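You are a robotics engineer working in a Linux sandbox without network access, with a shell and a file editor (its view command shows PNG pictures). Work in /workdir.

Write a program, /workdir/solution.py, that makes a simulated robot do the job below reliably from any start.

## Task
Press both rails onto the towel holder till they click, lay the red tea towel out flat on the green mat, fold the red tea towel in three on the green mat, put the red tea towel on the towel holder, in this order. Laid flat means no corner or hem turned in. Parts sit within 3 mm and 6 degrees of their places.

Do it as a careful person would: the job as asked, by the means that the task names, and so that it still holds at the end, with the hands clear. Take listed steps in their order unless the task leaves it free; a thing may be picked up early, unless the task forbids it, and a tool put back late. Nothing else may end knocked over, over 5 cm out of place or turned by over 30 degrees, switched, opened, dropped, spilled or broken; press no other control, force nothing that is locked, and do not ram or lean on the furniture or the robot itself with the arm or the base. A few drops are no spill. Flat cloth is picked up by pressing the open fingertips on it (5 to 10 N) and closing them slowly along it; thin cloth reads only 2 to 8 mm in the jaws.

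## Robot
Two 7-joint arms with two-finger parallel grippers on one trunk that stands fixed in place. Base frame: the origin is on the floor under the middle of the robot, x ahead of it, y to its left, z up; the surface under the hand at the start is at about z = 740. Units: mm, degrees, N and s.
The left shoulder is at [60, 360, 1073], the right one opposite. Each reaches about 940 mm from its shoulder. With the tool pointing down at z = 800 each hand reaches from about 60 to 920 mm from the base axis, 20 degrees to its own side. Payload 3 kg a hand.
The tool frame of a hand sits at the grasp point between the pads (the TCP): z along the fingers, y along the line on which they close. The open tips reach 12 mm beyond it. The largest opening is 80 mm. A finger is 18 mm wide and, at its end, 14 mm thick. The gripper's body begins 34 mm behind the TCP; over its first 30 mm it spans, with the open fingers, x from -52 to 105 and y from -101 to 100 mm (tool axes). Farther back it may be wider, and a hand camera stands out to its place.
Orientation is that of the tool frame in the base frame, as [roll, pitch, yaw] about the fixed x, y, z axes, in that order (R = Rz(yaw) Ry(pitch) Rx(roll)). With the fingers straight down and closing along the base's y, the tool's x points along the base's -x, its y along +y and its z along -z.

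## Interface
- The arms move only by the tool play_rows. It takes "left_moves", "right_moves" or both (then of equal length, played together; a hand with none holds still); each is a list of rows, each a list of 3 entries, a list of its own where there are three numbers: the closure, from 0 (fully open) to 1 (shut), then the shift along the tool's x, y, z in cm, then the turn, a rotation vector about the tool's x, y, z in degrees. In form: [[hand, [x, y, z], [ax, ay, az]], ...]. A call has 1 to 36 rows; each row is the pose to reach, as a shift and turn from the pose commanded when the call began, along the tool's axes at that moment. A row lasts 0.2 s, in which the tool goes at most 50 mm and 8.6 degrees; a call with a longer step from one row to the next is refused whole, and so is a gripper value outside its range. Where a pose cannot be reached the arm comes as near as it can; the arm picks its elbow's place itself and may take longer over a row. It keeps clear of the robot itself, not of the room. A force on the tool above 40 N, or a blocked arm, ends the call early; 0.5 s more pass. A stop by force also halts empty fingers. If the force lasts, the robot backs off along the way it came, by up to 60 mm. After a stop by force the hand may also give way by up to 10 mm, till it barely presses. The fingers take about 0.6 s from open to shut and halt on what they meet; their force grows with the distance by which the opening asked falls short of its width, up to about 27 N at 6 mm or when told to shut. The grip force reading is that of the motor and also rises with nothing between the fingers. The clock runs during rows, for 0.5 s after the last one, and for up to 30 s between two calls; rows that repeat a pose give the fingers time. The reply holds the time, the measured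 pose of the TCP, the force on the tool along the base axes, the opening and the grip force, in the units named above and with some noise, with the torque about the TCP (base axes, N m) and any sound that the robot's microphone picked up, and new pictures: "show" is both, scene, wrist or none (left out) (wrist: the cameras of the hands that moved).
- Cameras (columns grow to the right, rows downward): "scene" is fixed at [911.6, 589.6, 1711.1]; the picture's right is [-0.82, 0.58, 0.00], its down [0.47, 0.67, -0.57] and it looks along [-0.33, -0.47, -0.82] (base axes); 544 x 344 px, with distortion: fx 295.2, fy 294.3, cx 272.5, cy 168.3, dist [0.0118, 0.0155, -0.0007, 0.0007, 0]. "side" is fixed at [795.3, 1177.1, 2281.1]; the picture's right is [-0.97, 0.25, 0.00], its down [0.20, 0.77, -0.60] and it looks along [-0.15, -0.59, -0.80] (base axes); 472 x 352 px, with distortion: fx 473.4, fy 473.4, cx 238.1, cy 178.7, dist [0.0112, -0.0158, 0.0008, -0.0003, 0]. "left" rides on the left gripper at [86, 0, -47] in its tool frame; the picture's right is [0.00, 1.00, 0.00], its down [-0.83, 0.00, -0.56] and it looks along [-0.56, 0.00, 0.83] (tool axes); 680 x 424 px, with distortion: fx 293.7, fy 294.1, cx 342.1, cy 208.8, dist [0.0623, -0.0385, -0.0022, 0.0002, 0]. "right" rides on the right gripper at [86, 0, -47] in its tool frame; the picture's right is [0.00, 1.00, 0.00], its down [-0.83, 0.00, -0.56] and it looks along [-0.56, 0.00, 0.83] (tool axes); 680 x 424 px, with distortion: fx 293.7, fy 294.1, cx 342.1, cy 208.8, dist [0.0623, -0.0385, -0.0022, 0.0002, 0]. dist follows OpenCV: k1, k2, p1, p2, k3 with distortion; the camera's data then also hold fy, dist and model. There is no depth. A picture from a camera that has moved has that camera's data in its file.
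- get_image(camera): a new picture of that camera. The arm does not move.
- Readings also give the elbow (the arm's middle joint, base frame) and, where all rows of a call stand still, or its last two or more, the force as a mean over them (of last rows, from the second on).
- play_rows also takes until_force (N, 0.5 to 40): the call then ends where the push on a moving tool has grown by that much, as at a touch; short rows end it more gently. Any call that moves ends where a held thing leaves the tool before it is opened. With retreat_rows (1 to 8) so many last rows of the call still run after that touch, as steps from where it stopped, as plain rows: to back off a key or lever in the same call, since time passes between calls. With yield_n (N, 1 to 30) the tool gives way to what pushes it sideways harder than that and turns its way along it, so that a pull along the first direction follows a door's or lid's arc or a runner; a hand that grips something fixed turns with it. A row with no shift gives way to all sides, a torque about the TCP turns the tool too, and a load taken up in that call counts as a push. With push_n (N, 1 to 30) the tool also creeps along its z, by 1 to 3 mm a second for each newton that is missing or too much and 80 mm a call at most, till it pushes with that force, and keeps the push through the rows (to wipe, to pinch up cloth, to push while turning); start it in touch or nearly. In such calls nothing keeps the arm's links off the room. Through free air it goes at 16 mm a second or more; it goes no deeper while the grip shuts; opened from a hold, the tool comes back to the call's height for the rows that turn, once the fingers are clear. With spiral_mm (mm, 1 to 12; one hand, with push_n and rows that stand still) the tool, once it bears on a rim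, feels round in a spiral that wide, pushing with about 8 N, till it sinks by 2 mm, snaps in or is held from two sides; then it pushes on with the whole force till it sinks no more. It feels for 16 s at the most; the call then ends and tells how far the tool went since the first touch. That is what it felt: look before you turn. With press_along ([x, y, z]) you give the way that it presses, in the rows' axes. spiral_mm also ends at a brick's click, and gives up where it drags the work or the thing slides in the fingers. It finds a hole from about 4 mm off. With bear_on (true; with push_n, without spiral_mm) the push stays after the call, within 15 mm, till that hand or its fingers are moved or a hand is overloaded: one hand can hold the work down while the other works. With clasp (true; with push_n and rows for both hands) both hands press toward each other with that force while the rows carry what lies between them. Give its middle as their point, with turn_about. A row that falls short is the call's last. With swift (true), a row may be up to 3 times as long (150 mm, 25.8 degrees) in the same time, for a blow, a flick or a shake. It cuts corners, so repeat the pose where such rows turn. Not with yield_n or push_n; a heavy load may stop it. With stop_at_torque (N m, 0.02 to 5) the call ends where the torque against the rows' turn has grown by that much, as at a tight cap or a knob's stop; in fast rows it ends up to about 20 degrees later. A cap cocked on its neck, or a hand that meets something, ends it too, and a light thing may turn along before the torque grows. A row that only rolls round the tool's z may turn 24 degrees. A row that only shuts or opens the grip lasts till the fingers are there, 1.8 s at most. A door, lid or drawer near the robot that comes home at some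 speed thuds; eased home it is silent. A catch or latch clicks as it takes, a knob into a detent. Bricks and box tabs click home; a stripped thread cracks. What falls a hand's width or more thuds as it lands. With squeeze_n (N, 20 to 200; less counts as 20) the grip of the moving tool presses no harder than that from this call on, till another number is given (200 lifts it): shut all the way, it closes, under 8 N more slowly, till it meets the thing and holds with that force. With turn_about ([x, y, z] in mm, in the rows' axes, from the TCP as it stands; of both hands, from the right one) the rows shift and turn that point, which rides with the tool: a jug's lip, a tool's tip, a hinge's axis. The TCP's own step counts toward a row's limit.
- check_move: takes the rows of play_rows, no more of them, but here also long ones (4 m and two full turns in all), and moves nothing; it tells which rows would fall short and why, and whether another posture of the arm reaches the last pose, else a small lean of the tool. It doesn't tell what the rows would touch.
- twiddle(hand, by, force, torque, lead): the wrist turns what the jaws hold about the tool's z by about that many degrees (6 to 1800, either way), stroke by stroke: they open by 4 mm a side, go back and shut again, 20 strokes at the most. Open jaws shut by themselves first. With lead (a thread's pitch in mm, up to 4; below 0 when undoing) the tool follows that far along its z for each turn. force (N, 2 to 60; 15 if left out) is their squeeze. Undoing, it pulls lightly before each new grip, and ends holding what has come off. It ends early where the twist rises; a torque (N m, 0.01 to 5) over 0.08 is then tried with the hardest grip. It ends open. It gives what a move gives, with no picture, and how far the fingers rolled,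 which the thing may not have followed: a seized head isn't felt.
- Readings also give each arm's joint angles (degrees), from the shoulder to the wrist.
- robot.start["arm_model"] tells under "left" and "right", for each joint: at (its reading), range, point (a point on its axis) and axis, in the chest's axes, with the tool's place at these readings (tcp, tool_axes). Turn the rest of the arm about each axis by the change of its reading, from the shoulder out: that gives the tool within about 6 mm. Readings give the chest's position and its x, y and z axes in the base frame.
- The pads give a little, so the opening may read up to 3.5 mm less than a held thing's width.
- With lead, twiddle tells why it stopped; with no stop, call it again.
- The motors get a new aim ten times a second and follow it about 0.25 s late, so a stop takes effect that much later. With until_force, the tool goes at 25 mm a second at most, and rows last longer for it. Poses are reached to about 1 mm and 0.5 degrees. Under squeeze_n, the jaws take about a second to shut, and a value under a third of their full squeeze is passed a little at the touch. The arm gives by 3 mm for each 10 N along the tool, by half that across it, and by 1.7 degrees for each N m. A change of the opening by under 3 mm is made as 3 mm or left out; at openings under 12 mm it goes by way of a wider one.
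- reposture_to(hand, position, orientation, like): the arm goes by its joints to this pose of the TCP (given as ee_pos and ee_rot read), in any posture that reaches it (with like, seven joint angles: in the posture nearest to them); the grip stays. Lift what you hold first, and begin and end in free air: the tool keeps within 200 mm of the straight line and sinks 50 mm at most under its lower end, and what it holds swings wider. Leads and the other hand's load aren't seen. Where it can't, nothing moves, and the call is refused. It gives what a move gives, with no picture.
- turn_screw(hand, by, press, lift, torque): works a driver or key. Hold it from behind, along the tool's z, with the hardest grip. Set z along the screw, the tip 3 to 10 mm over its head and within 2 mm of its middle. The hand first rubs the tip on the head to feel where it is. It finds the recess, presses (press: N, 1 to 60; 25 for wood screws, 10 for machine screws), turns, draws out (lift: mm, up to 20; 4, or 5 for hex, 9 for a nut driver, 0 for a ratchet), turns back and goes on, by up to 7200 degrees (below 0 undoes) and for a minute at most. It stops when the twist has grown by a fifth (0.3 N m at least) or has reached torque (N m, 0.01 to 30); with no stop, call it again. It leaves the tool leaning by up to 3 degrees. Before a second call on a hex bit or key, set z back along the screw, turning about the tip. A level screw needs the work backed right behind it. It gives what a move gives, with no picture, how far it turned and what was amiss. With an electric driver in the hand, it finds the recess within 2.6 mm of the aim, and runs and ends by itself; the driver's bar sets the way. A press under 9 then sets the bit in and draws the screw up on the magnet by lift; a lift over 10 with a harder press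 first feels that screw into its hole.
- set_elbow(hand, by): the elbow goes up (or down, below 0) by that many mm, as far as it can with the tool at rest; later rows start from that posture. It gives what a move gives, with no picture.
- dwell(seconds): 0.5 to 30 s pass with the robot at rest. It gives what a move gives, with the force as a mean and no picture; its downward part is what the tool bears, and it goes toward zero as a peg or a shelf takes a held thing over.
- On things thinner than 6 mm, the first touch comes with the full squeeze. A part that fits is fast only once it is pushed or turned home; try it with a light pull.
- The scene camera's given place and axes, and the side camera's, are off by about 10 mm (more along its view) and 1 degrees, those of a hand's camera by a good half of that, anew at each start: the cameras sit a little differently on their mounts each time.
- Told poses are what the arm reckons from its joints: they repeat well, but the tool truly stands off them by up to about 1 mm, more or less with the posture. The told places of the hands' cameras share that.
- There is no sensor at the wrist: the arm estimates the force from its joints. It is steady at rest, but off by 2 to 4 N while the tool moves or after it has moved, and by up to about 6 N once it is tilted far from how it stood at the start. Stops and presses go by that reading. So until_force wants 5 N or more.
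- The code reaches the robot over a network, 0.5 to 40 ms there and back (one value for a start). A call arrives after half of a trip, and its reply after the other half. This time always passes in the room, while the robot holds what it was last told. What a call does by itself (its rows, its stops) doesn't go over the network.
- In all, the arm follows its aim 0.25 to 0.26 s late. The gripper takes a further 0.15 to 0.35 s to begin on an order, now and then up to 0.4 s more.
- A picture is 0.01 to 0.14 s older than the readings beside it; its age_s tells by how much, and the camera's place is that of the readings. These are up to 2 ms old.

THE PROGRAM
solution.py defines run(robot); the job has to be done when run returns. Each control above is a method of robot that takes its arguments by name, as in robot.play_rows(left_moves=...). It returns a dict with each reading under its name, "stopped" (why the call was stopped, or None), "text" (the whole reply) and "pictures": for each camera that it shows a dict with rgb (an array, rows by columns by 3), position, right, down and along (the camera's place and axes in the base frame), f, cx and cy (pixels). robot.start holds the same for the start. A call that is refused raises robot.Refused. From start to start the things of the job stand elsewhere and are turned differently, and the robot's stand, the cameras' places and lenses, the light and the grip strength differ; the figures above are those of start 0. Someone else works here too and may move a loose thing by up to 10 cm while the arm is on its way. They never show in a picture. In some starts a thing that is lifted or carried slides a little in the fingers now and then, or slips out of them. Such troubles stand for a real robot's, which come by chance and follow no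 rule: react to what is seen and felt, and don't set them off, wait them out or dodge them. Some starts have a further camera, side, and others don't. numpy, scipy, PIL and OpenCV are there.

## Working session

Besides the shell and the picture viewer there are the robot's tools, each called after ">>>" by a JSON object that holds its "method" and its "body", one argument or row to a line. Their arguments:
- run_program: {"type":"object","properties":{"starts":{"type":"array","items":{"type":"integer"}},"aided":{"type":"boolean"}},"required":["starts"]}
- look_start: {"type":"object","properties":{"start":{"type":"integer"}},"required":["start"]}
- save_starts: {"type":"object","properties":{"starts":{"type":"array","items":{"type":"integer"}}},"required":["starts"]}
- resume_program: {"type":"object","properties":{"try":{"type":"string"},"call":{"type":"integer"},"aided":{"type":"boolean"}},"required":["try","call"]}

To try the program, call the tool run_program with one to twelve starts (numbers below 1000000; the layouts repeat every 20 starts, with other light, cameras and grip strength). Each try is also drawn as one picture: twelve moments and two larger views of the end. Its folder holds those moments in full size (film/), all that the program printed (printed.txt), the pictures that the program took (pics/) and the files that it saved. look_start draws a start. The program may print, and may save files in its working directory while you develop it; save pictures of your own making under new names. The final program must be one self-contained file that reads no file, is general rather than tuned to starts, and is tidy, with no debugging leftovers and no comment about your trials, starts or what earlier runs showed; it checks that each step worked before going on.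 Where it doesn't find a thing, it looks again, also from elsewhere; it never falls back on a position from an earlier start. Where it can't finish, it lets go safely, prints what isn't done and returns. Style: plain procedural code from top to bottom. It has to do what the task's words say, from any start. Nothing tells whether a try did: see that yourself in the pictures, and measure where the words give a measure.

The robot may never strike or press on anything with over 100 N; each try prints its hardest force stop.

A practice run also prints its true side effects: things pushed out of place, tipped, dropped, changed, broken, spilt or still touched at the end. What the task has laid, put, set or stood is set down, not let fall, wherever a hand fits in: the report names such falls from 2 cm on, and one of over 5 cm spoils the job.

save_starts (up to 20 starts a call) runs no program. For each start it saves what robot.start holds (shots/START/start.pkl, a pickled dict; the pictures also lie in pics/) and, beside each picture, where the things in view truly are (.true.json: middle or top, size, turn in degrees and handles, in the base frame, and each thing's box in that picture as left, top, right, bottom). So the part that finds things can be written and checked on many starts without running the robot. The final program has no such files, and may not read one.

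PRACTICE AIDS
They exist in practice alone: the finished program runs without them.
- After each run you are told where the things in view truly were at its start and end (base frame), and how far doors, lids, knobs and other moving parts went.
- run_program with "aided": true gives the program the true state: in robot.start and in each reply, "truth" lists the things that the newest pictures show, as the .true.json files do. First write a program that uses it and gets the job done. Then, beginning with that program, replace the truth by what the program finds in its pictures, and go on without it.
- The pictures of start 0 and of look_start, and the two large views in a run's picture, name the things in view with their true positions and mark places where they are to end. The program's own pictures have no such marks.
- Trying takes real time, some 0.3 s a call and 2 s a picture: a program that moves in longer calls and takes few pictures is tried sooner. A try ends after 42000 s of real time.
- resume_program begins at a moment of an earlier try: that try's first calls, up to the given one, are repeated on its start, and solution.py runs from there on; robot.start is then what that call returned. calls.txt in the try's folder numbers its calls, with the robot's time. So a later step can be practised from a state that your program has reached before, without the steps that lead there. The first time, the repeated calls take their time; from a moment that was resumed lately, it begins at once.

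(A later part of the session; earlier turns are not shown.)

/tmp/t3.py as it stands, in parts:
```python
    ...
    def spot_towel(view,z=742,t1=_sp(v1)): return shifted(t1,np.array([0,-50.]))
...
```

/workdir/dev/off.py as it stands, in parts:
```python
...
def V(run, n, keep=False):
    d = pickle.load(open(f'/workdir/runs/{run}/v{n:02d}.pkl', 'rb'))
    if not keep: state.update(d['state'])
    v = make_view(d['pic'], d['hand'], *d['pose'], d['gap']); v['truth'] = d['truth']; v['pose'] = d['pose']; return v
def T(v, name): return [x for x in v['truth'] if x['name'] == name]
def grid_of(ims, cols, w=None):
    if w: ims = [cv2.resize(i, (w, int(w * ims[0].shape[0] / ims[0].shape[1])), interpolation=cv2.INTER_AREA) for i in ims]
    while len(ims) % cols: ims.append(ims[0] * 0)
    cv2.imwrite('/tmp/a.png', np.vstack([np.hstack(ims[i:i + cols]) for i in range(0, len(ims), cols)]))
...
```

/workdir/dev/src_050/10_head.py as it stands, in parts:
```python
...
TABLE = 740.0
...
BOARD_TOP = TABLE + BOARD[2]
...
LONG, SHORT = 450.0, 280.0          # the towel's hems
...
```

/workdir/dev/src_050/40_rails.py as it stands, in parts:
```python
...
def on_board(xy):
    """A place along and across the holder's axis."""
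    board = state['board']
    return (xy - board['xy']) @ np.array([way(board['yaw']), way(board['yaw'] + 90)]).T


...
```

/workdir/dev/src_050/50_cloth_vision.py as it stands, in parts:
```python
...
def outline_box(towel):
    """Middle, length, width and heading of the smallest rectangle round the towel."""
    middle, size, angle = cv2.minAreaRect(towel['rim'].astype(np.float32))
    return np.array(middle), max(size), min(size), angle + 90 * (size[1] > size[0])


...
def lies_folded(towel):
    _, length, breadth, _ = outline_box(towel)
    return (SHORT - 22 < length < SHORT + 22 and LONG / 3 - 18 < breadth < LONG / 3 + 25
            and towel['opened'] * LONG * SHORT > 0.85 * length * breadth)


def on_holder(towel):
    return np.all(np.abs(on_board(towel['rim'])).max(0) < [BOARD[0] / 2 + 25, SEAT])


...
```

```bash
cd /workdir; cat dev/story.py dev/cells.py dev/landed.py dev/off.py dev/hooks.py; cat build.sh; ls runs/050_start74 | head -80
```

```text
import glob,re,sys,ast
for f in sorted(glob.glob('/workdir/runs/%s_*/log.txt'%sys.argv[1])):
    L=open(f).read().splitlines(); out=[]; last=''
    for i,l in enumerate(L):
        m=re.search(r'photo v(\d+) \w+ call \d+ ?([\d.]+)?',l)
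        if m: last='%s:%s'%(m.group(1),(m.group(2) or '')[1:])
        t=l.split()[1] if len(l.split())>1 else ''
        if '< look_at_towel' in l: out.append('['+last+']')
        elif '> open_out' in l: out.append('O')
        elif '< grip_corner' in l: out.append('c' if 'None' not in l.split('grip_corner')[1][:6] else '-')
        elif '< grip_tip' in l: out.append('t' if 'True' in l else 't!')
        elif '< hang_and_trail' in l: out.append('T!' if 'None' in l else 'T')
        elif '< hang_and_lay' in l: out.append('L' if 'True' in l else 'L!')
        elif '> lay_flat' in l: out.append('F'+('+' if '(1' in l else '<'))
        elif '> draw_hem' in l: out.append('D')
        elif '> fold_towel' in l: out.append('FOLD@'+t)
        elif '> carry_stack' in l: out.append('CARRY')
        elif '> move_holder' in l: out.append('MOVE@'+t)
        elif '< pinch False' in l: out.append('p!')
        elif '! call' in l and 'stopped' in l and 'until_force' not in l: out.append('STOP'+re.search(r'call (\d+)',l).group(1))
    print(f.split('/')[-2],' '.join(out)); print()
# cells.py run cols step start:n,n,... 
import sys; B=sys.argv[1:]
src=open('/workdir/dev/towels.py').read().split("if __name__")[0]; exec(src)
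ims=[]
for a in B[3:]:
    s,ns=a.split(':')
    for n in ns.split(','):
        for k in (range(int(n.split('-')[0]),int(n.split('-')[1])+1) if '-' in n else [int(n)]): ims.append(cell(f'{B[0]}_start{s}',k,float(B[2])))
grid_of(ims,int(B[1]))
# landed.py run cols start:n,...   n = number of the look after the lay
exec(open('/workdir/dev/off.py').read())
ims=[]
for a in sys.argv[3:]:
    s,ns=a.split(':'); run=f'{sys.argv[1]}_start{s}'
    for n in map(int,ns.split(',')):
        l,r,c=(V(run,n-k) for k in (2,1,0)); TC=lambda v:np.array(T(v,'red tea towel')[0]['own_corners'])
        row=np.hstack([np.array(v['rgb'][...,::-1])[230:424,190:490] for v in (l,r)])
        cv2.putText(row,'%s:%d %.2f'%(s,n,T(c,'red tea towel')[0]['lies_open']),(4,20),0,.7,(0,255,255),2); ims.append(row)
        print(s,n,'hands',l['pose'][0].round(),r['pose'][0].round(),'landed x',np.sort(TC(l)[:,0]),'after',np.sort(TC(c)[:,0]),T(c,'red tea towel')[0]['lies_open'])
grid_of(ims,int(sys.argv[2]))
import pickle, glob, time, sys, os, re
exec(''.join(open(f).read() for f in sorted(glob.glob('/workdir/src/[1-8]*.py'))))
np.set_printoptions(precision=1, suppress=True)
def V(run, n, keep=False):
    d = pickle.load(open(f'/workdir/runs/{run}/v{n:02d}.pkl', 'rb'))
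    if not keep: state.update(d['state'])
    v = make_view(d['pic'], d['hand'], *d['pose'], d['gap']); v['truth'] = d['truth']; v['pose'] = d['pose']; return v
def T(v, name): return [x for x in v['truth'] if x['name'] == name]
def grid_of(ims, cols, w=None):
    if w: ims = [cv2.resize(i, (w, int(w * ims[0].shape[0] / ims[0].shape[1])), interpolation=cv2.INTER_AREA) for i in ims]
    while len(ims) % cols: ims.append(ims[0] * 0)
    cv2.imwrite('/tmp/a.png', np.vstack([np.hstack(ims[i:i + cols]) for i in range(0, len(ims), cols)]))
def shown(v, tag=''):
    im = np.array(v['rgb'][..., ::-1]); im[np.isnan(v['tint'])] //= 2; cv2.putText(im, tag, (4, 24), 0, .9, (0, 255, 255), 2); return im


# ======== development hooks (not part of the final program)
import pickle as _pk, time as _tm, functools as _ft, traceback as _tb
_D = {'n': 0, 'depth': 0, 't0': _tm.time()}
def _fmt(x, d=0):
    if isinstance(x, np.ndarray): return str(np.round(x, 1).tolist()) if x.size < 8 else '<a>'
    if isinstance(x, (float, np.floating)): return ('%.2f' if abs(x) < 2 else '%.1f') % x
    if isinstance(x, dict): return '{' + ' '.join('%s:%s' % (k, _fmt(v, d + 1)) for k, v in x.items() if k not in ('grid', 'mask', 'rim', 'points', 'level', 'stripes', 'paleness', 'size', 'edge', 'swell', 'ends')) + '}'
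    if isinstance(x, (list, tuple)): return '(' + ' '.join(_fmt(v, d + 1) for v in x) + ')'
    return str(x) if isinstance(x, (str, int, bool, np.bool_, type(None), np.integer)) else ''
def _log(*a):
    with open('log.txt', 'a') as f: f.write('%6.1f %4d ' % (state.get('readings', {}).get('time_s', 0), _tm.time() - _D['t0']) + '  ' * _D['depth'] + ' '.join(map(str, a)) + '\n')
def _trace(name):
    fn = globals()[name]
    @_ft.wraps(fn)
    def w(*a, **k):
        _log('>', name, _fmt(a[1:])[:170]); _D['depth'] += 1
        try: r = fn(*a, **k)
        finally: _D['depth'] -= 1
        _log('<', name, _fmt(r)[:260], 'w', gap('left'), gap('right')); return r
    globals()[name] = w
for _n in TRACE:
    if _n in globals(): _trace(_n)
_play = play
def play(robot, rows, **o):
    r = _play(robot, rows, **o); R = state['readings']; _D['calls'] = _D.get('calls', 0) + 1
    odd = [l[:150] for l in R['text'].splitlines() if l.startswith('heard') or 'short' in l or 'reach' in l]
    miss = max(np.linalg.norm(pose(h)[0] - p[-1][0]) for h, p in rows.items())
    with open('joints.txt', 'a') as f:
        for h in rows: f.write('%d %s %s yaw %d tilt %d q %s elbow %s w %s\n' % (_D['calls'], h[0], np.round(pose(h)[0]).astype(int).tolist(), yaw_of(pose(h)[1]), np.degrees(np.arccos(min(-pose(h)[1][2, 2], 1))), np.round(R[h + '_joint angles']).astype(int).tolist(), np.round(R[h + '_elbow']).astype(int).tolist(), gap(h)))
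    if odd or R['stopped'] or miss > 14 or 'push_n' in o:
        _log('! call', _D['calls'], o, *['%s %s F%s w%s' % (h[0], _fmt(pose(h)[0]), _fmt(np.array(R[h + '_contact_force'])), gap(h)) for h in rows], 'miss %.0f' % miss, (R['stopped'] or '')[:90], odd)
    return r
def photo(robot, hand):
    r = robot.get_image(camera=hand); pic = r['pictures'][hand]; _D['n'] += 1; _D['calls'] = _D.get('calls', 0) + 1
    keep = {k: v for k, v in state.items() if k != 'readings'}
    _pk.dump(dict(pic=pic, hand=hand, pose=pose(hand), gap=gap(hand), truth=r.get('truth'), state=keep), open('v%02d.pkl' % _D['n'], 'wb'))
    T = [t for t in r.get('truth') or [] if t['name'] == 'red tea towel']
    _log('photo', 'v%02d' % _D['n'], hand, 'call', _D['calls'], *([T[0].get('lies_open'), np.array(T[0].get('own_corners', [])).astype(int).tolist()] if T else []))
    return make_view(pic, hand, *pose(hand), gap(hand))
_run = run
def run(robot):
    _D['t0'] = _tm.time()
    try: _run(robot)
    except Exception: _log(_tb.format_exc()); print(_tb.format_exc()[-400:])
def peek(robot, tag, cam='scene'):
    r = robot.get_image(camera=cam); _D['calls'] = _D.get('calls', 0) + 1; _D['p'] = _D.get('p', 0) + 1
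    cv2.imwrite('p%02d.png' % _D['p'], r['pictures'][cam]['rgb'][..., ::-1])
    T = [t for t in r.get('truth') or [] if t['name'] == 'red tea towel']
    _log('peek p%02d' % _D['p'], tag, 'call', _D['calls'], 'w', gap('left'), gap('right'), *([T[0].get('lies_open'), np.array(T[0].get('own_corners', [])).astype(int).tolist()] if T else []))
class Late(Exception): pass
LIMIT = globals().get('LIMIT', 5400)
_play2 = play
def play(robot, rows, **o):
    if _tm.time() - _D['t0'] > LIMIT: raise Late()
    return _play2(robot, rows, **o)
_raise = raise_elbow
def raise_elbow(robot, hand):
    before = state['readings']; _raise(robot, hand)
    if state['readings'] is not before:
        _D['calls'] = _D.get('calls', 0) + 1
        _log('! elbow', hand, _fmt(pose(hand)[0]), before[hand + '_elbow'], state['readings'][hand + '_elbow'])
_unroll = unroll
def unroll(robot, hand, *a):
    before = state['readings'][hand + '_joint angles']; r = _unroll(robot, hand, *a)
    if r: _D['calls'] = _D.get('calls', 0) + 1
    if r or abs(before[4]) > 115: _log('! unroll', hand, r, before, state['readings'][hand + '_joint angles'])
    return r
_hl2 = hang_and_lay
def hang_and_lay(robot, *a):
    global LANDING
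    if globals().get('STOPS') and a[2] < 240:
        _D['lay'] = _D.get('lay', int(state['mat']['xy'][0] * 7)) + 1; h = STOPS[_D['lay'] % len(STOPS)]
        LANDING = [h, h - 4] + [z for z in (46, 36, 26) if z < h - 8] + [17]
    r = _hl2(robot, *a); _log('LANDED', LANDING[0])
    if a[2] < 240: photo(robot, 'left'); photo(robot, 'right')
    return r
#!/bin/bash
# build.sh [dev [run-file]]
cd /workdir
if [ "$1" = dev ]; then
  { cat src/[1-8]*.py; cat ${2:-src/90_run.py}; echo "TRACE = 'survey look_at_holder take_bar mount_rail stand_up draw_from_wall slide_holder pull_plan look_at_towel hem_to_draw draw_hem move_holder choose_hem pinch grip_tip grip_corner take_other_end hang_and_trail hang hang_and_lay open_out lay_flat fold_towel lies_flat lies_folded scoop lay_end carry_stack stow_towel on_holder do_job'.split()"; cat dev/hooks.py; } > solution.py
else cat src/[1-9]*.py > solution.py; fi
python3 -m py_compile solution.py && wc -l solution.py
calls.txt
film
film.png
joints.txt
log.txt
pics
printed.txt
solution.py
v01.pkl
v02.pkl
v03.pkl
v04.pkl
v05.pkl
v06.pkl
v07.pkl
v08.pkl
v09.pkl
v10.pkl
v11.pkl
v12.pkl
v13.pkl
v14.pkl
v15.pkl
v16.pkl
v17.pkl
v18.pkl
v19.pkl
v20.pkl
v21.pkl
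v22.pkl
v23.pkl
v24.pkl
v25.pkl
v26.pkl
v27.pkl
v28.pkl
v29.pkl
v30.pkl
v31.pkl
v32.pkl
v33.pkl
v34.pkl
v35.pkl
v36.pkl
v37.pkl
v38.pkl
v39.pkl
v40.pkl
v41.pkl
v42.pkl
v43.pkl
v44.pkl
v45.pkl
v46.pkl
v47.pkl
v48.pkl
v49.pkl
v50.pkl
v51.pkl
v52.pkl
v53.pkl
v54.pkl
v55.pkl
v56.pkl
v57.pkl
v58.pkl
v59.pkl
```

```bash
cd /workdir; python3 dev/story.py 050; cat dev/towels.py | head -40
```

```text
050_start61 MOVE@245 [14:.25] O t T t L [16:.49] F< L [19:.77] D [20:.91] D [21:.91] F+ L [24:.89] D [25:.96] D [26:.97] F< L [29:.88] D [30:.89] F+ L [33:.9] D [34:.9] D [35:.93] F< L [38:.75] D [39:.84] F+ L [42:.79] D [43:.82] F< L [46:.8] D [47:.86] F+ L [50:.8] D [51:.84] F< L [54:.81] D [55:.85] F+ L [58:.88] D [59:.9] D [60:.93] O t T t L [62:.54] O t T

050_start63 MOVE@224 [14:.22] O t T t L [16:.57] F< L [19:.52] F+ L [22:.48] O t T p! t L [25:.48] F+ L [28:.68] F< L [31:.88] D [32:.94] F+ L [35:.77] D [36:.94] STOP173 F< L [39:.85] STOP186 F+ L [42:.77] D [43:.88] F< L [46:.93] D [47:.94] F+ L [50:.8] D [51:.88] STOP245 p! [52:.88] D [53:.91] F+ L [56:.77] D [57:.89] STOP278 p! [58:.88] D [59:.91] O t T t L [61:.57] F<

050_start65 MOVE@201 [14:.2] O t T t L [16:.45] O t T t L [18:.56] F< L [21:.69] F+ L [24:.76] D [25:.89] STOP117 p! [26:.89] F+ L [29:.87] D [30:.89] F< L [33:.86] D [34:.98] FOLD@3485 [35:.36] MOVE@3818 [37:.36] CARRY [39:.31] [40:.31] O t T [41:.19] MOVE@4277 [44:.19] O t T p! p! p! t! [50:.2] O t T t L [52:.29] O t T t L [54:.38] F< L

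050_start67 MOVE@296 [14:.2] O t T t L [16:.36] O t T t L [18:.32] O t T t L [20:.19] O t T t L [22:.21] O t T t L [24:.45] O t T t L [26:.52] F< L [29:.62] F+ L [32:.52] O t T t L [34:.58] F< L [37:.9] D

050_start68 MOVE@271 [14:.24] O t T t L [16:.52] F< L [19:.88] D [20:.89] F+ L [23:.76] D [24:.8] F< L [27:.77] F+ L [30:.64] F< L [33:.85] D [34:.89] D [35:.93] F+ L [38:.74] D [39:.79] F< L [42:.78] D [43:.85] F+ L [46:.65] F< L [49:.75] D [50:.79] F+ L [53:.79] D [54:.87] O t T t L [56:.47] O t T t L

050_start71 MOVE@225 [14:.24] O t T t L [17:.54] F< L [20:.74] D [21:.74] F+ L [24:.94] D [25:.99] FOLD@2092 [26:.34] MOVE@2510 [28:.34] CARRY [30:.32]

050_start72 MOVE@231 [14:.26] O t T t L [17:.52] F< L [20:.7] F+ L [23:.53] O t T t L [25:.56] F< L [28:.38] O t T t L [30:.42] F< L [33:.4] F+ L [36:.6] O t T t L [38:.44] F+ L [41:.43] STOP206 F< L [44:.65] F+ L [47:.67] F< L [50:.88] STOP247 F< L [53:.81] D [54:.81]

050_start74 MOVE@558 [15:.24] O t T t L [17:.4] O t T t L [19:.5] F< L [22:.75] F+ L [25:.9] D [26:.91] F< L [29:.91] D [30:.94] D [31:.98] F+ L [34:.8] D [35:.81] F< L [38:.97] D [39:.99] F+ L [42:.83] D [43:.89] F< L [46:.99] D [47:.99] D [48:.99] F+ L [51:.84] D [52:.88] F< L [55:.99] F+ L [58:.84] D [59:.9] O t T

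050_start75 STOP29 MOVE@269 [16:.24] O t T t L [19:.48] F+ L [22:.57] F< L [25:.44] O t T t L [27:.33] O t T t L [29:.51] F< L [32:.75] D [33:.96] D [34:.98] FOLD@4014 [35:.33] MOVE@4198 [37:.33] CARRY [39:.32]

050_start76 MOVE@240 [14:.23] O t T t L [17:.55] F< L [20:.82] D [21:.88] F+ L [24:.83] D [25:.99] FOLD@1936 [26:.35] MOVE@2400 [28:.35] CARRY [30:.31] [31:.31] O t T [32:.2] MOVE@3417 [34:.2] O t T t L [36:.37] O t T t L [38:.62] F< L [41:.91] F+ L [44:.79] D [45:.88] STOP230 p! [46:.88] p! [47:.81] D STOP246 [48:.82] D STOP252 [49:.82] STOP258 STOP259 F< L! [52:.32] O t T t L [55:.28] O

050_start77 STOP17 STOP27 STOP57 MOVE@788 [32:.27] O t T t L [35:.5] F+ L [38:.61] F< L [41:.67] F+ L [44:.62] O t T t L [46:.49] p! [47:.49] O t T t L [49:.41] O t T t L [51:.53] F< L! [55:.19] O t T t L [58:.27] O t T t L

050_start78 STOP28 MOVE@270 [16:.23] O STOP59 t T t L [19:.46] F< L [22:.42] STOP93 p! [23:.42] O t T t L [26:.55] p! [28:.56] O t T t L [31:.48] F< L [34:.43] O t T t L [37:.35] F< L [40:.62] STOP200 F< L [43:.6] O p! t T t L [47:.48] STOP241 F< L [50:.49] O t T t L [53:.59] F< L

# towels.py run [first] [count] [cols]: plan views of every towel photo
import sys; A=sys.argv[1:]
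exec(open('/workdir/dev/off.py').read())
def planrgb(v, lo, hi, step):
    g = plan_grid(lo, hi, step); v['f32'] = np.asarray(v['rgb'], np.float32)
    im = np.nan_to_num(plan(v, 'f32', g, TABLE + 2))[::-1, ::-1, ::-1]
    return np.ascontiguousarray(np.clip(im * 1.25, 0, 255).astype(np.uint8))
def cell(run, n, step=2.7):
    v = V(run, n); m = state['mat']['xy']; lo, hi = m + [-240, -330], m + [260, 480]
    im = planrgb(v, lo, hi, step); px = lambda p: (int((hi[1] - p[1]) / step), int((hi[0] - p[0]) / step))
    tw = T(v, 'red tea towel') if v['truth'] else []
    if tw:
        for k, c in enumerate(tw[0]['own_corners']): cv2.putText(im, str(k), (px(c)[0] - 4, px(c)[1] + 4), 0, .45, (255, 255, 0), 1)
    cv2.putText(im, f"{run.split('start')[1]}:{n} {tw[0]['lies_open'] if tw else ''}", (3, 14), 0, .5, (0, 255, 255), 1)
    return im
if __name__ == '__main__':
    ims = []
    for run in A[0].split(','):
        L = open(f'/workdir/runs/{run}/log.txt').read(); L = L[max(L.find('look_at_towel'), 0):]
        ns = [int(x) for x in re.findall(r'photo v(\d+)', L)]
        a = int(A[1]) if len(A) > 1 else 0; c = int(A[2]) if len(A) > 2 else 99
        ims += [cell(run, n) for n in ns[a:a + c]]
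    grid_of(ims, int(A[3]) if len(A) > 3 else 5)
```

```bash
cd /workdir; python3 dev/cells.py 050 4 1.5 74:31,38,39,46,47,48,55 61:25,26 75:33 65:39 76:30
```

```text
(no output)
```

View /tmp/a.png

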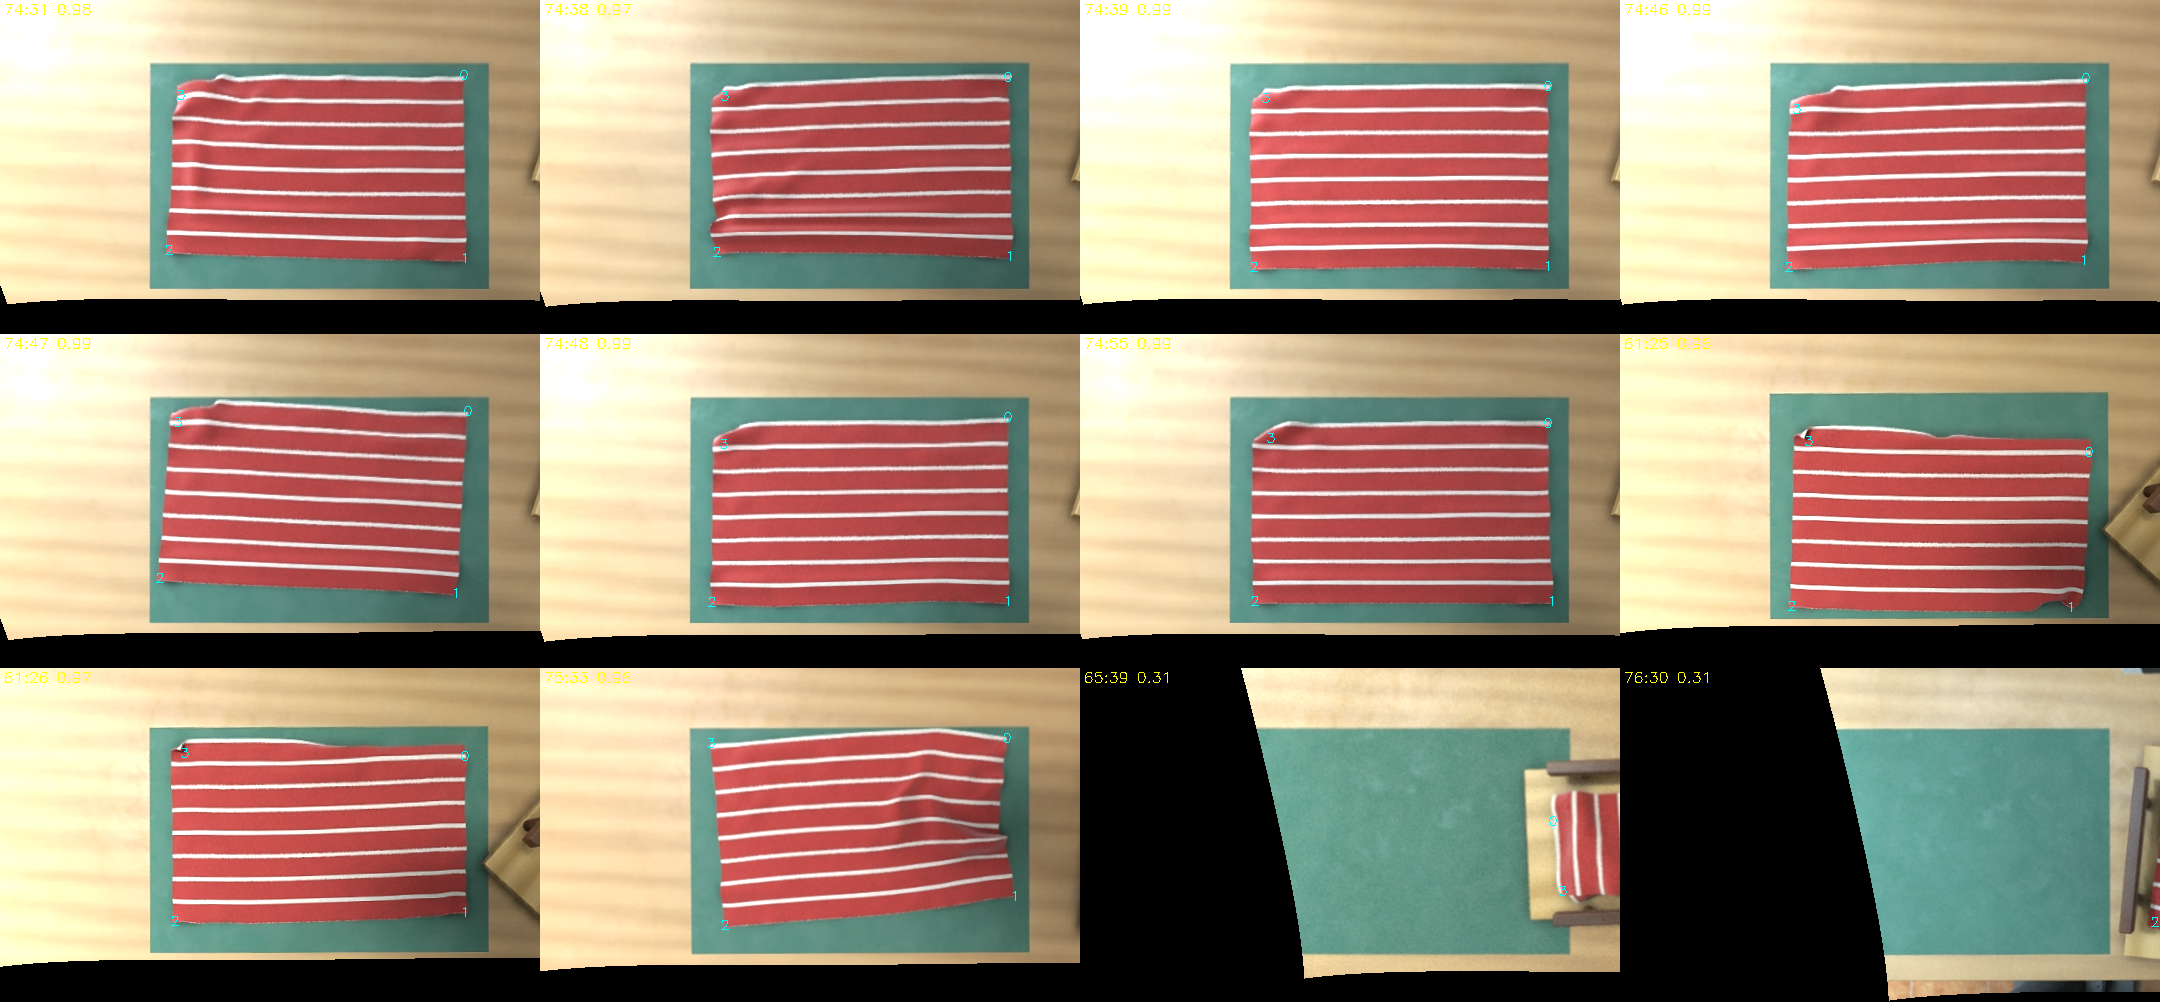

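```bash
cd /workdir; cat > /tmp/c.py <<'E'
exec(open('/workdir/dev/off.py').read())
ims=[]
for run,ns in (('050_start65',(35,37,39)),('050_start76',(26,28,30)),('050_start71',(26,28,30)),('050_start75',(35,37,39))):
    for n in ns:
        v=V(run,n); t=spot_towel(v, BOARD_TOP+6 if n==ns[-1] else TABLE+2)
        b=outline_box(t)
        print(run,n,b,t['opened']*LONG*SHORT/b[1]/b[2],lies_folded(t),on_holder(t), np.abs(on_board(t['rim'])).max(0), np.array(T(v,'red tea towel')[0]['own_corners']).astype(int).tolist())
        ims.append(np.array(v['rgb'][...,::-1]))
grid_of(ims,3)
E
python3 /tmp/c.py
```

```text
050_start65 35 (array([519. ,  37.9]), 282.0, 152.99996948242188, 90.0) 0.9711620627121631 True False [682.7 253.4] [[592, 179, 741], [592, -95, 741], [441, -96, 743], [444, 172, 747]]
050_start65 37 (array([519.6,  35.8]), 281.84442138671875, 154.16871643066406, 89.2965316772461) 0.9605516720405892 True False [580.7  93.7] [[592, 179, 741], [592, -95, 741], [441, -96, 743], [444, 172, 747]]
050_start65 39 (array([ 520.6, -424.2]), 256.3227844238281, 155.86618041992188, 93.66465592384338) 0.8885776077058256 False True [146.7  82.6] [[551, -283, 755], [592, -526, 755], [459, -551, 763], [446, -298, 755]]
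050_start76 26 (array([527.3, -26.4]), 279.01690673828125, 149.15435791015625, 96.39521837234497) 0.9745212754691427 True False [122.4 676.1] [[468, -167, 742], [439, 100, 747], [581, 119, 742], [612, -151, 741]]
050_start76 28 (array([525.4, -27. ]), 278.1524658203125, 149.22390747070312, 96.18032836914062) 0.9767148222462252 True False [132. 635.] [[468, -167, 742], [439, 100, 747], [581, 119, 742], [612, -151, 741]]
050_start76 30 (array([ 455.7, -510.4]), 254.18350219726562, 153.45004272460938, 172.80062103271484) 0.8941859907572807 False True [136.7  79.6] [[583, -582, 756], [321, -563, 760], [347, -425, 755], [537, -469, 755]]
050_start71 26 (array([513.1, -21.8]), 277.5, 151.5, 90.0) 0.9811078405137812 True False [639.7 283. ] [[437, -155, 741], [438, 114, 744], [584, 115, 741], [581, -160, 741]]
050_start71 28 (array([512.4, -21.8]), 277.5, 150.0, 90.0) 0.9878918918918919 True False [577.4 172. ] [[437, -155, 741], [438, 114, 744], [584, 115, 741], [581, -160, 741]]
050_start71 30 (array([ 460.5, -441.4]), 266.6174011230469, 159.50286865234375, 76.97722625732422) 0.8544195238898938 True True [136.   96.9] [[367, -545, 764], [424, -298, 760], [533, -332, 755], [471, -585, 755]]
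050_start75 35 (array([511.4,  74.8]), 277.65576171875, 148.3037872314453, 90.83300751447678) 0.9775386258761573 True False [101.5 681. ] [[439, -60, 745], [436, 209, 741], [583, 212, 741], [585, -63, 741]]
050_start75 37 (array([511.5,  74.4]), 278.1382141113281, 148.6315460205078, 90.83916711807251) 0.9747796340921588 True False [106.6 639.5] [[439, -60, 745], [436, 209, 741], [583, 212, 741], [585, -63, 741]]
050_start75 39 (array([ 456.8, -418.9]), 276.6748962402344, 149.19908142089844, 172.41434478759766) 0.89908123390132 True True [144.1  78.8] [[592, -500, 755], [331, -466, 767], [328, -328, 757], [586, -370, 755]]
```

View /tmp/a.png

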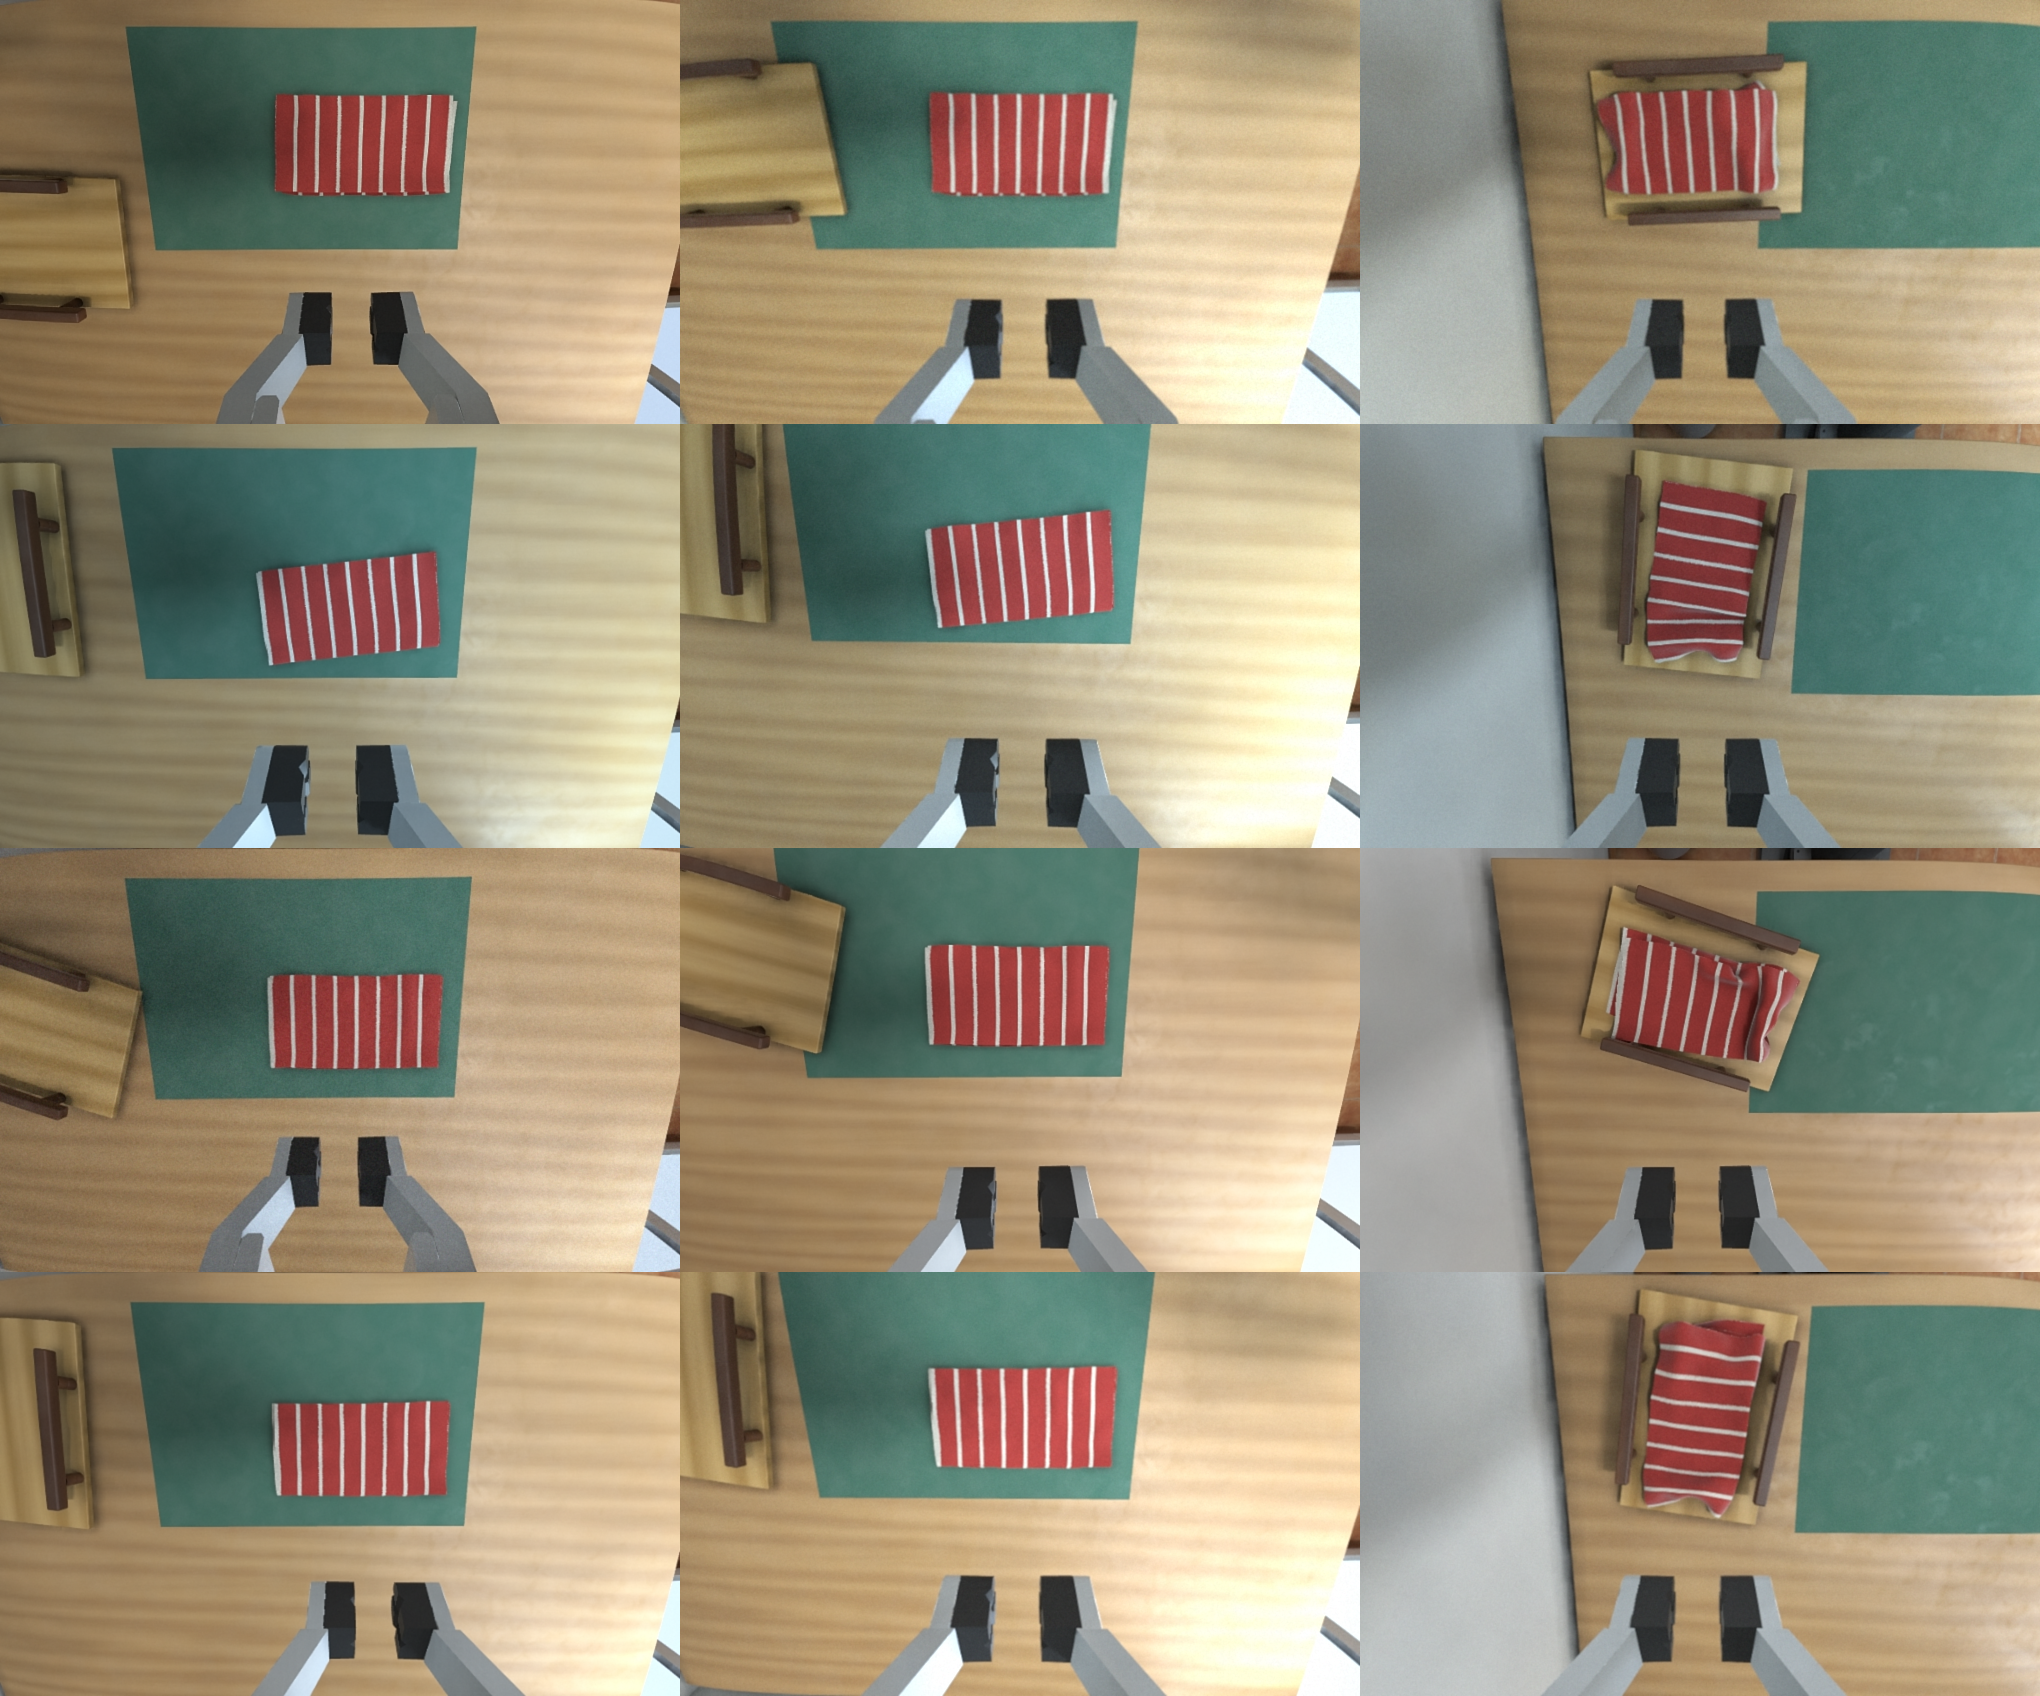

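```bash
cd /workdir; cat > dev/laystats.py <<'E'
import glob,re,sys
rows=[]
for f in sorted(glob.glob('/workdir/runs/%s_*/log.txt'%sys.argv[1])):
    L=open(f).read().splitlines(); s=f.split('start')[-1].split('/')[0]; last=None; cur=None
    for l in L:
        m=re.search(r'photo v(\d+) \w+ call \d+ ([\d.]+)',l)
        if m: ph=(int(m.group(1)),float(m.group(2)))
        if '< look_at_towel' in l:
            last=ph
            if cur is not None: cur['after'].append(ph)
        if '> lay_flat' in l: cur=dict(s=s,before=last,dir='+' if '(1' in l else '<',after=[]); rows.append(cur)
        if 'LANDED' in l and cur is not None and 'h' not in cur: cur['h']=l.split()[-1]
        if '> open_out' in l or '> fold_towel' in l or '> pinch' in l and cur is not None and cur['after']: cur=None
for r in sorted(rows,key=lambda r:(r['dir'],r.get('h',''),r['before'][1])):
    if r['before'][1]>=float(sys.argv[2]): print(r['dir'],r.get('h'),r['s'],r['before'],r['after'])
E
python3 dev/laystats.py 050 0.7
```

```text
+ 34 72 (20, 0.7) [(23, 0.53)]
+ 34 61 (39, 0.84) [(42, 0.79), (43, 0.82)]
+ 34 63 (39, 0.85) [(42, 0.77), (43, 0.88)]
+ 34 65 (26, 0.89) [(29, 0.87), (30, 0.89)]
+ 34 63 (53, 0.91) [(56, 0.77), (57, 0.89)]
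+ 34 76 (41, 0.91) [(44, 0.79), (45, 0.88)]
+ 34 68 (35, 0.93) [(38, 0.74), (39, 0.79)]
+ 34 74 (31, 0.98) [(34, 0.8), (35, 0.81)]
+ 34 74 (55, 0.99) [(58, 0.84), (59, 0.9)]
+ 46 71 (21, 0.74) [(24, 0.94), (25, 0.99)]
+ 46 68 (43, 0.85) [(46, 0.65)]
+ 46 61 (47, 0.86) [(50, 0.8), (51, 0.84)]
+ 46 68 (20, 0.89) [(23, 0.76), (24, 0.8)]
+ 46 61 (21, 0.91) [(24, 0.89), (25, 0.96), (26, 0.97)]
+ 46 63 (47, 0.94) [(50, 0.8), (51, 0.88)]
+ 46 74 (39, 0.99) [(42, 0.83), (43, 0.89)]
+ 58 74 (22, 0.75) [(25, 0.9), (26, 0.91)]
+ 58 68 (27, 0.77) [(30, 0.64)]
+ 58 68 (50, 0.79) [(53, 0.79), (54, 0.87)]
+ 58 61 (55, 0.85) [(58, 0.88), (59, 0.9), (60, 0.93)]
+ 58 76 (21, 0.88) [(24, 0.83), (25, 0.99)]
+ 58 61 (30, 0.89) [(33, 0.9), (34, 0.9), (35, 0.93)]
+ 58 63 (32, 0.94) [(35, 0.77), (36, 0.94)]
+ 58 74 (48, 0.99) [(51, 0.84), (52, 0.88)]
< 34 68 (24, 0.8) [(27, 0.77)]
< 34 61 (51, 0.84) [(54, 0.81), (55, 0.85)]
< 34 74 (43, 0.89) [(46, 0.99), (47, 0.99), (48, 0.99)]
< 34 61 (26, 0.97) [(29, 0.88), (30, 0.89)]
< 46 72 (50, 0.88) [(53, 0.81), (54, 0.81)]
< 46 74 (52, 0.88) [(55, 0.99)]
< 46 74 (26, 0.91) [(29, 0.91), (30, 0.94), (31, 0.98)]
< 46 61 (35, 0.93) [(38, 0.75), (39, 0.84)]
< 46 63 (36, 0.94) [(39, 0.85)]
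< 58 68 (39, 0.79) [(42, 0.78), (43, 0.85)]
< 58 74 (35, 0.81) [(38, 0.97), (39, 0.99)]
< 58 61 (43, 0.82) [(46, 0.8), (47, 0.86)]
< 58 76 (49, 0.82) [(52, 0.32)]
< 58 63 (43, 0.88) [(46, 0.93), (47, 0.94)]
< 58 65 (30, 0.89) [(33, 0.86), (34, 0.98)]
```

```bash
cd /workdir; python3 dev/cells.py 050 6 2.2 61:21,24,26,29,30,33,35,38,39,42,43,46,47,50,51,54,55,58 74:26,29,31,34,35,38,39,42,43,46,48,51
```

```text
(no output)
```

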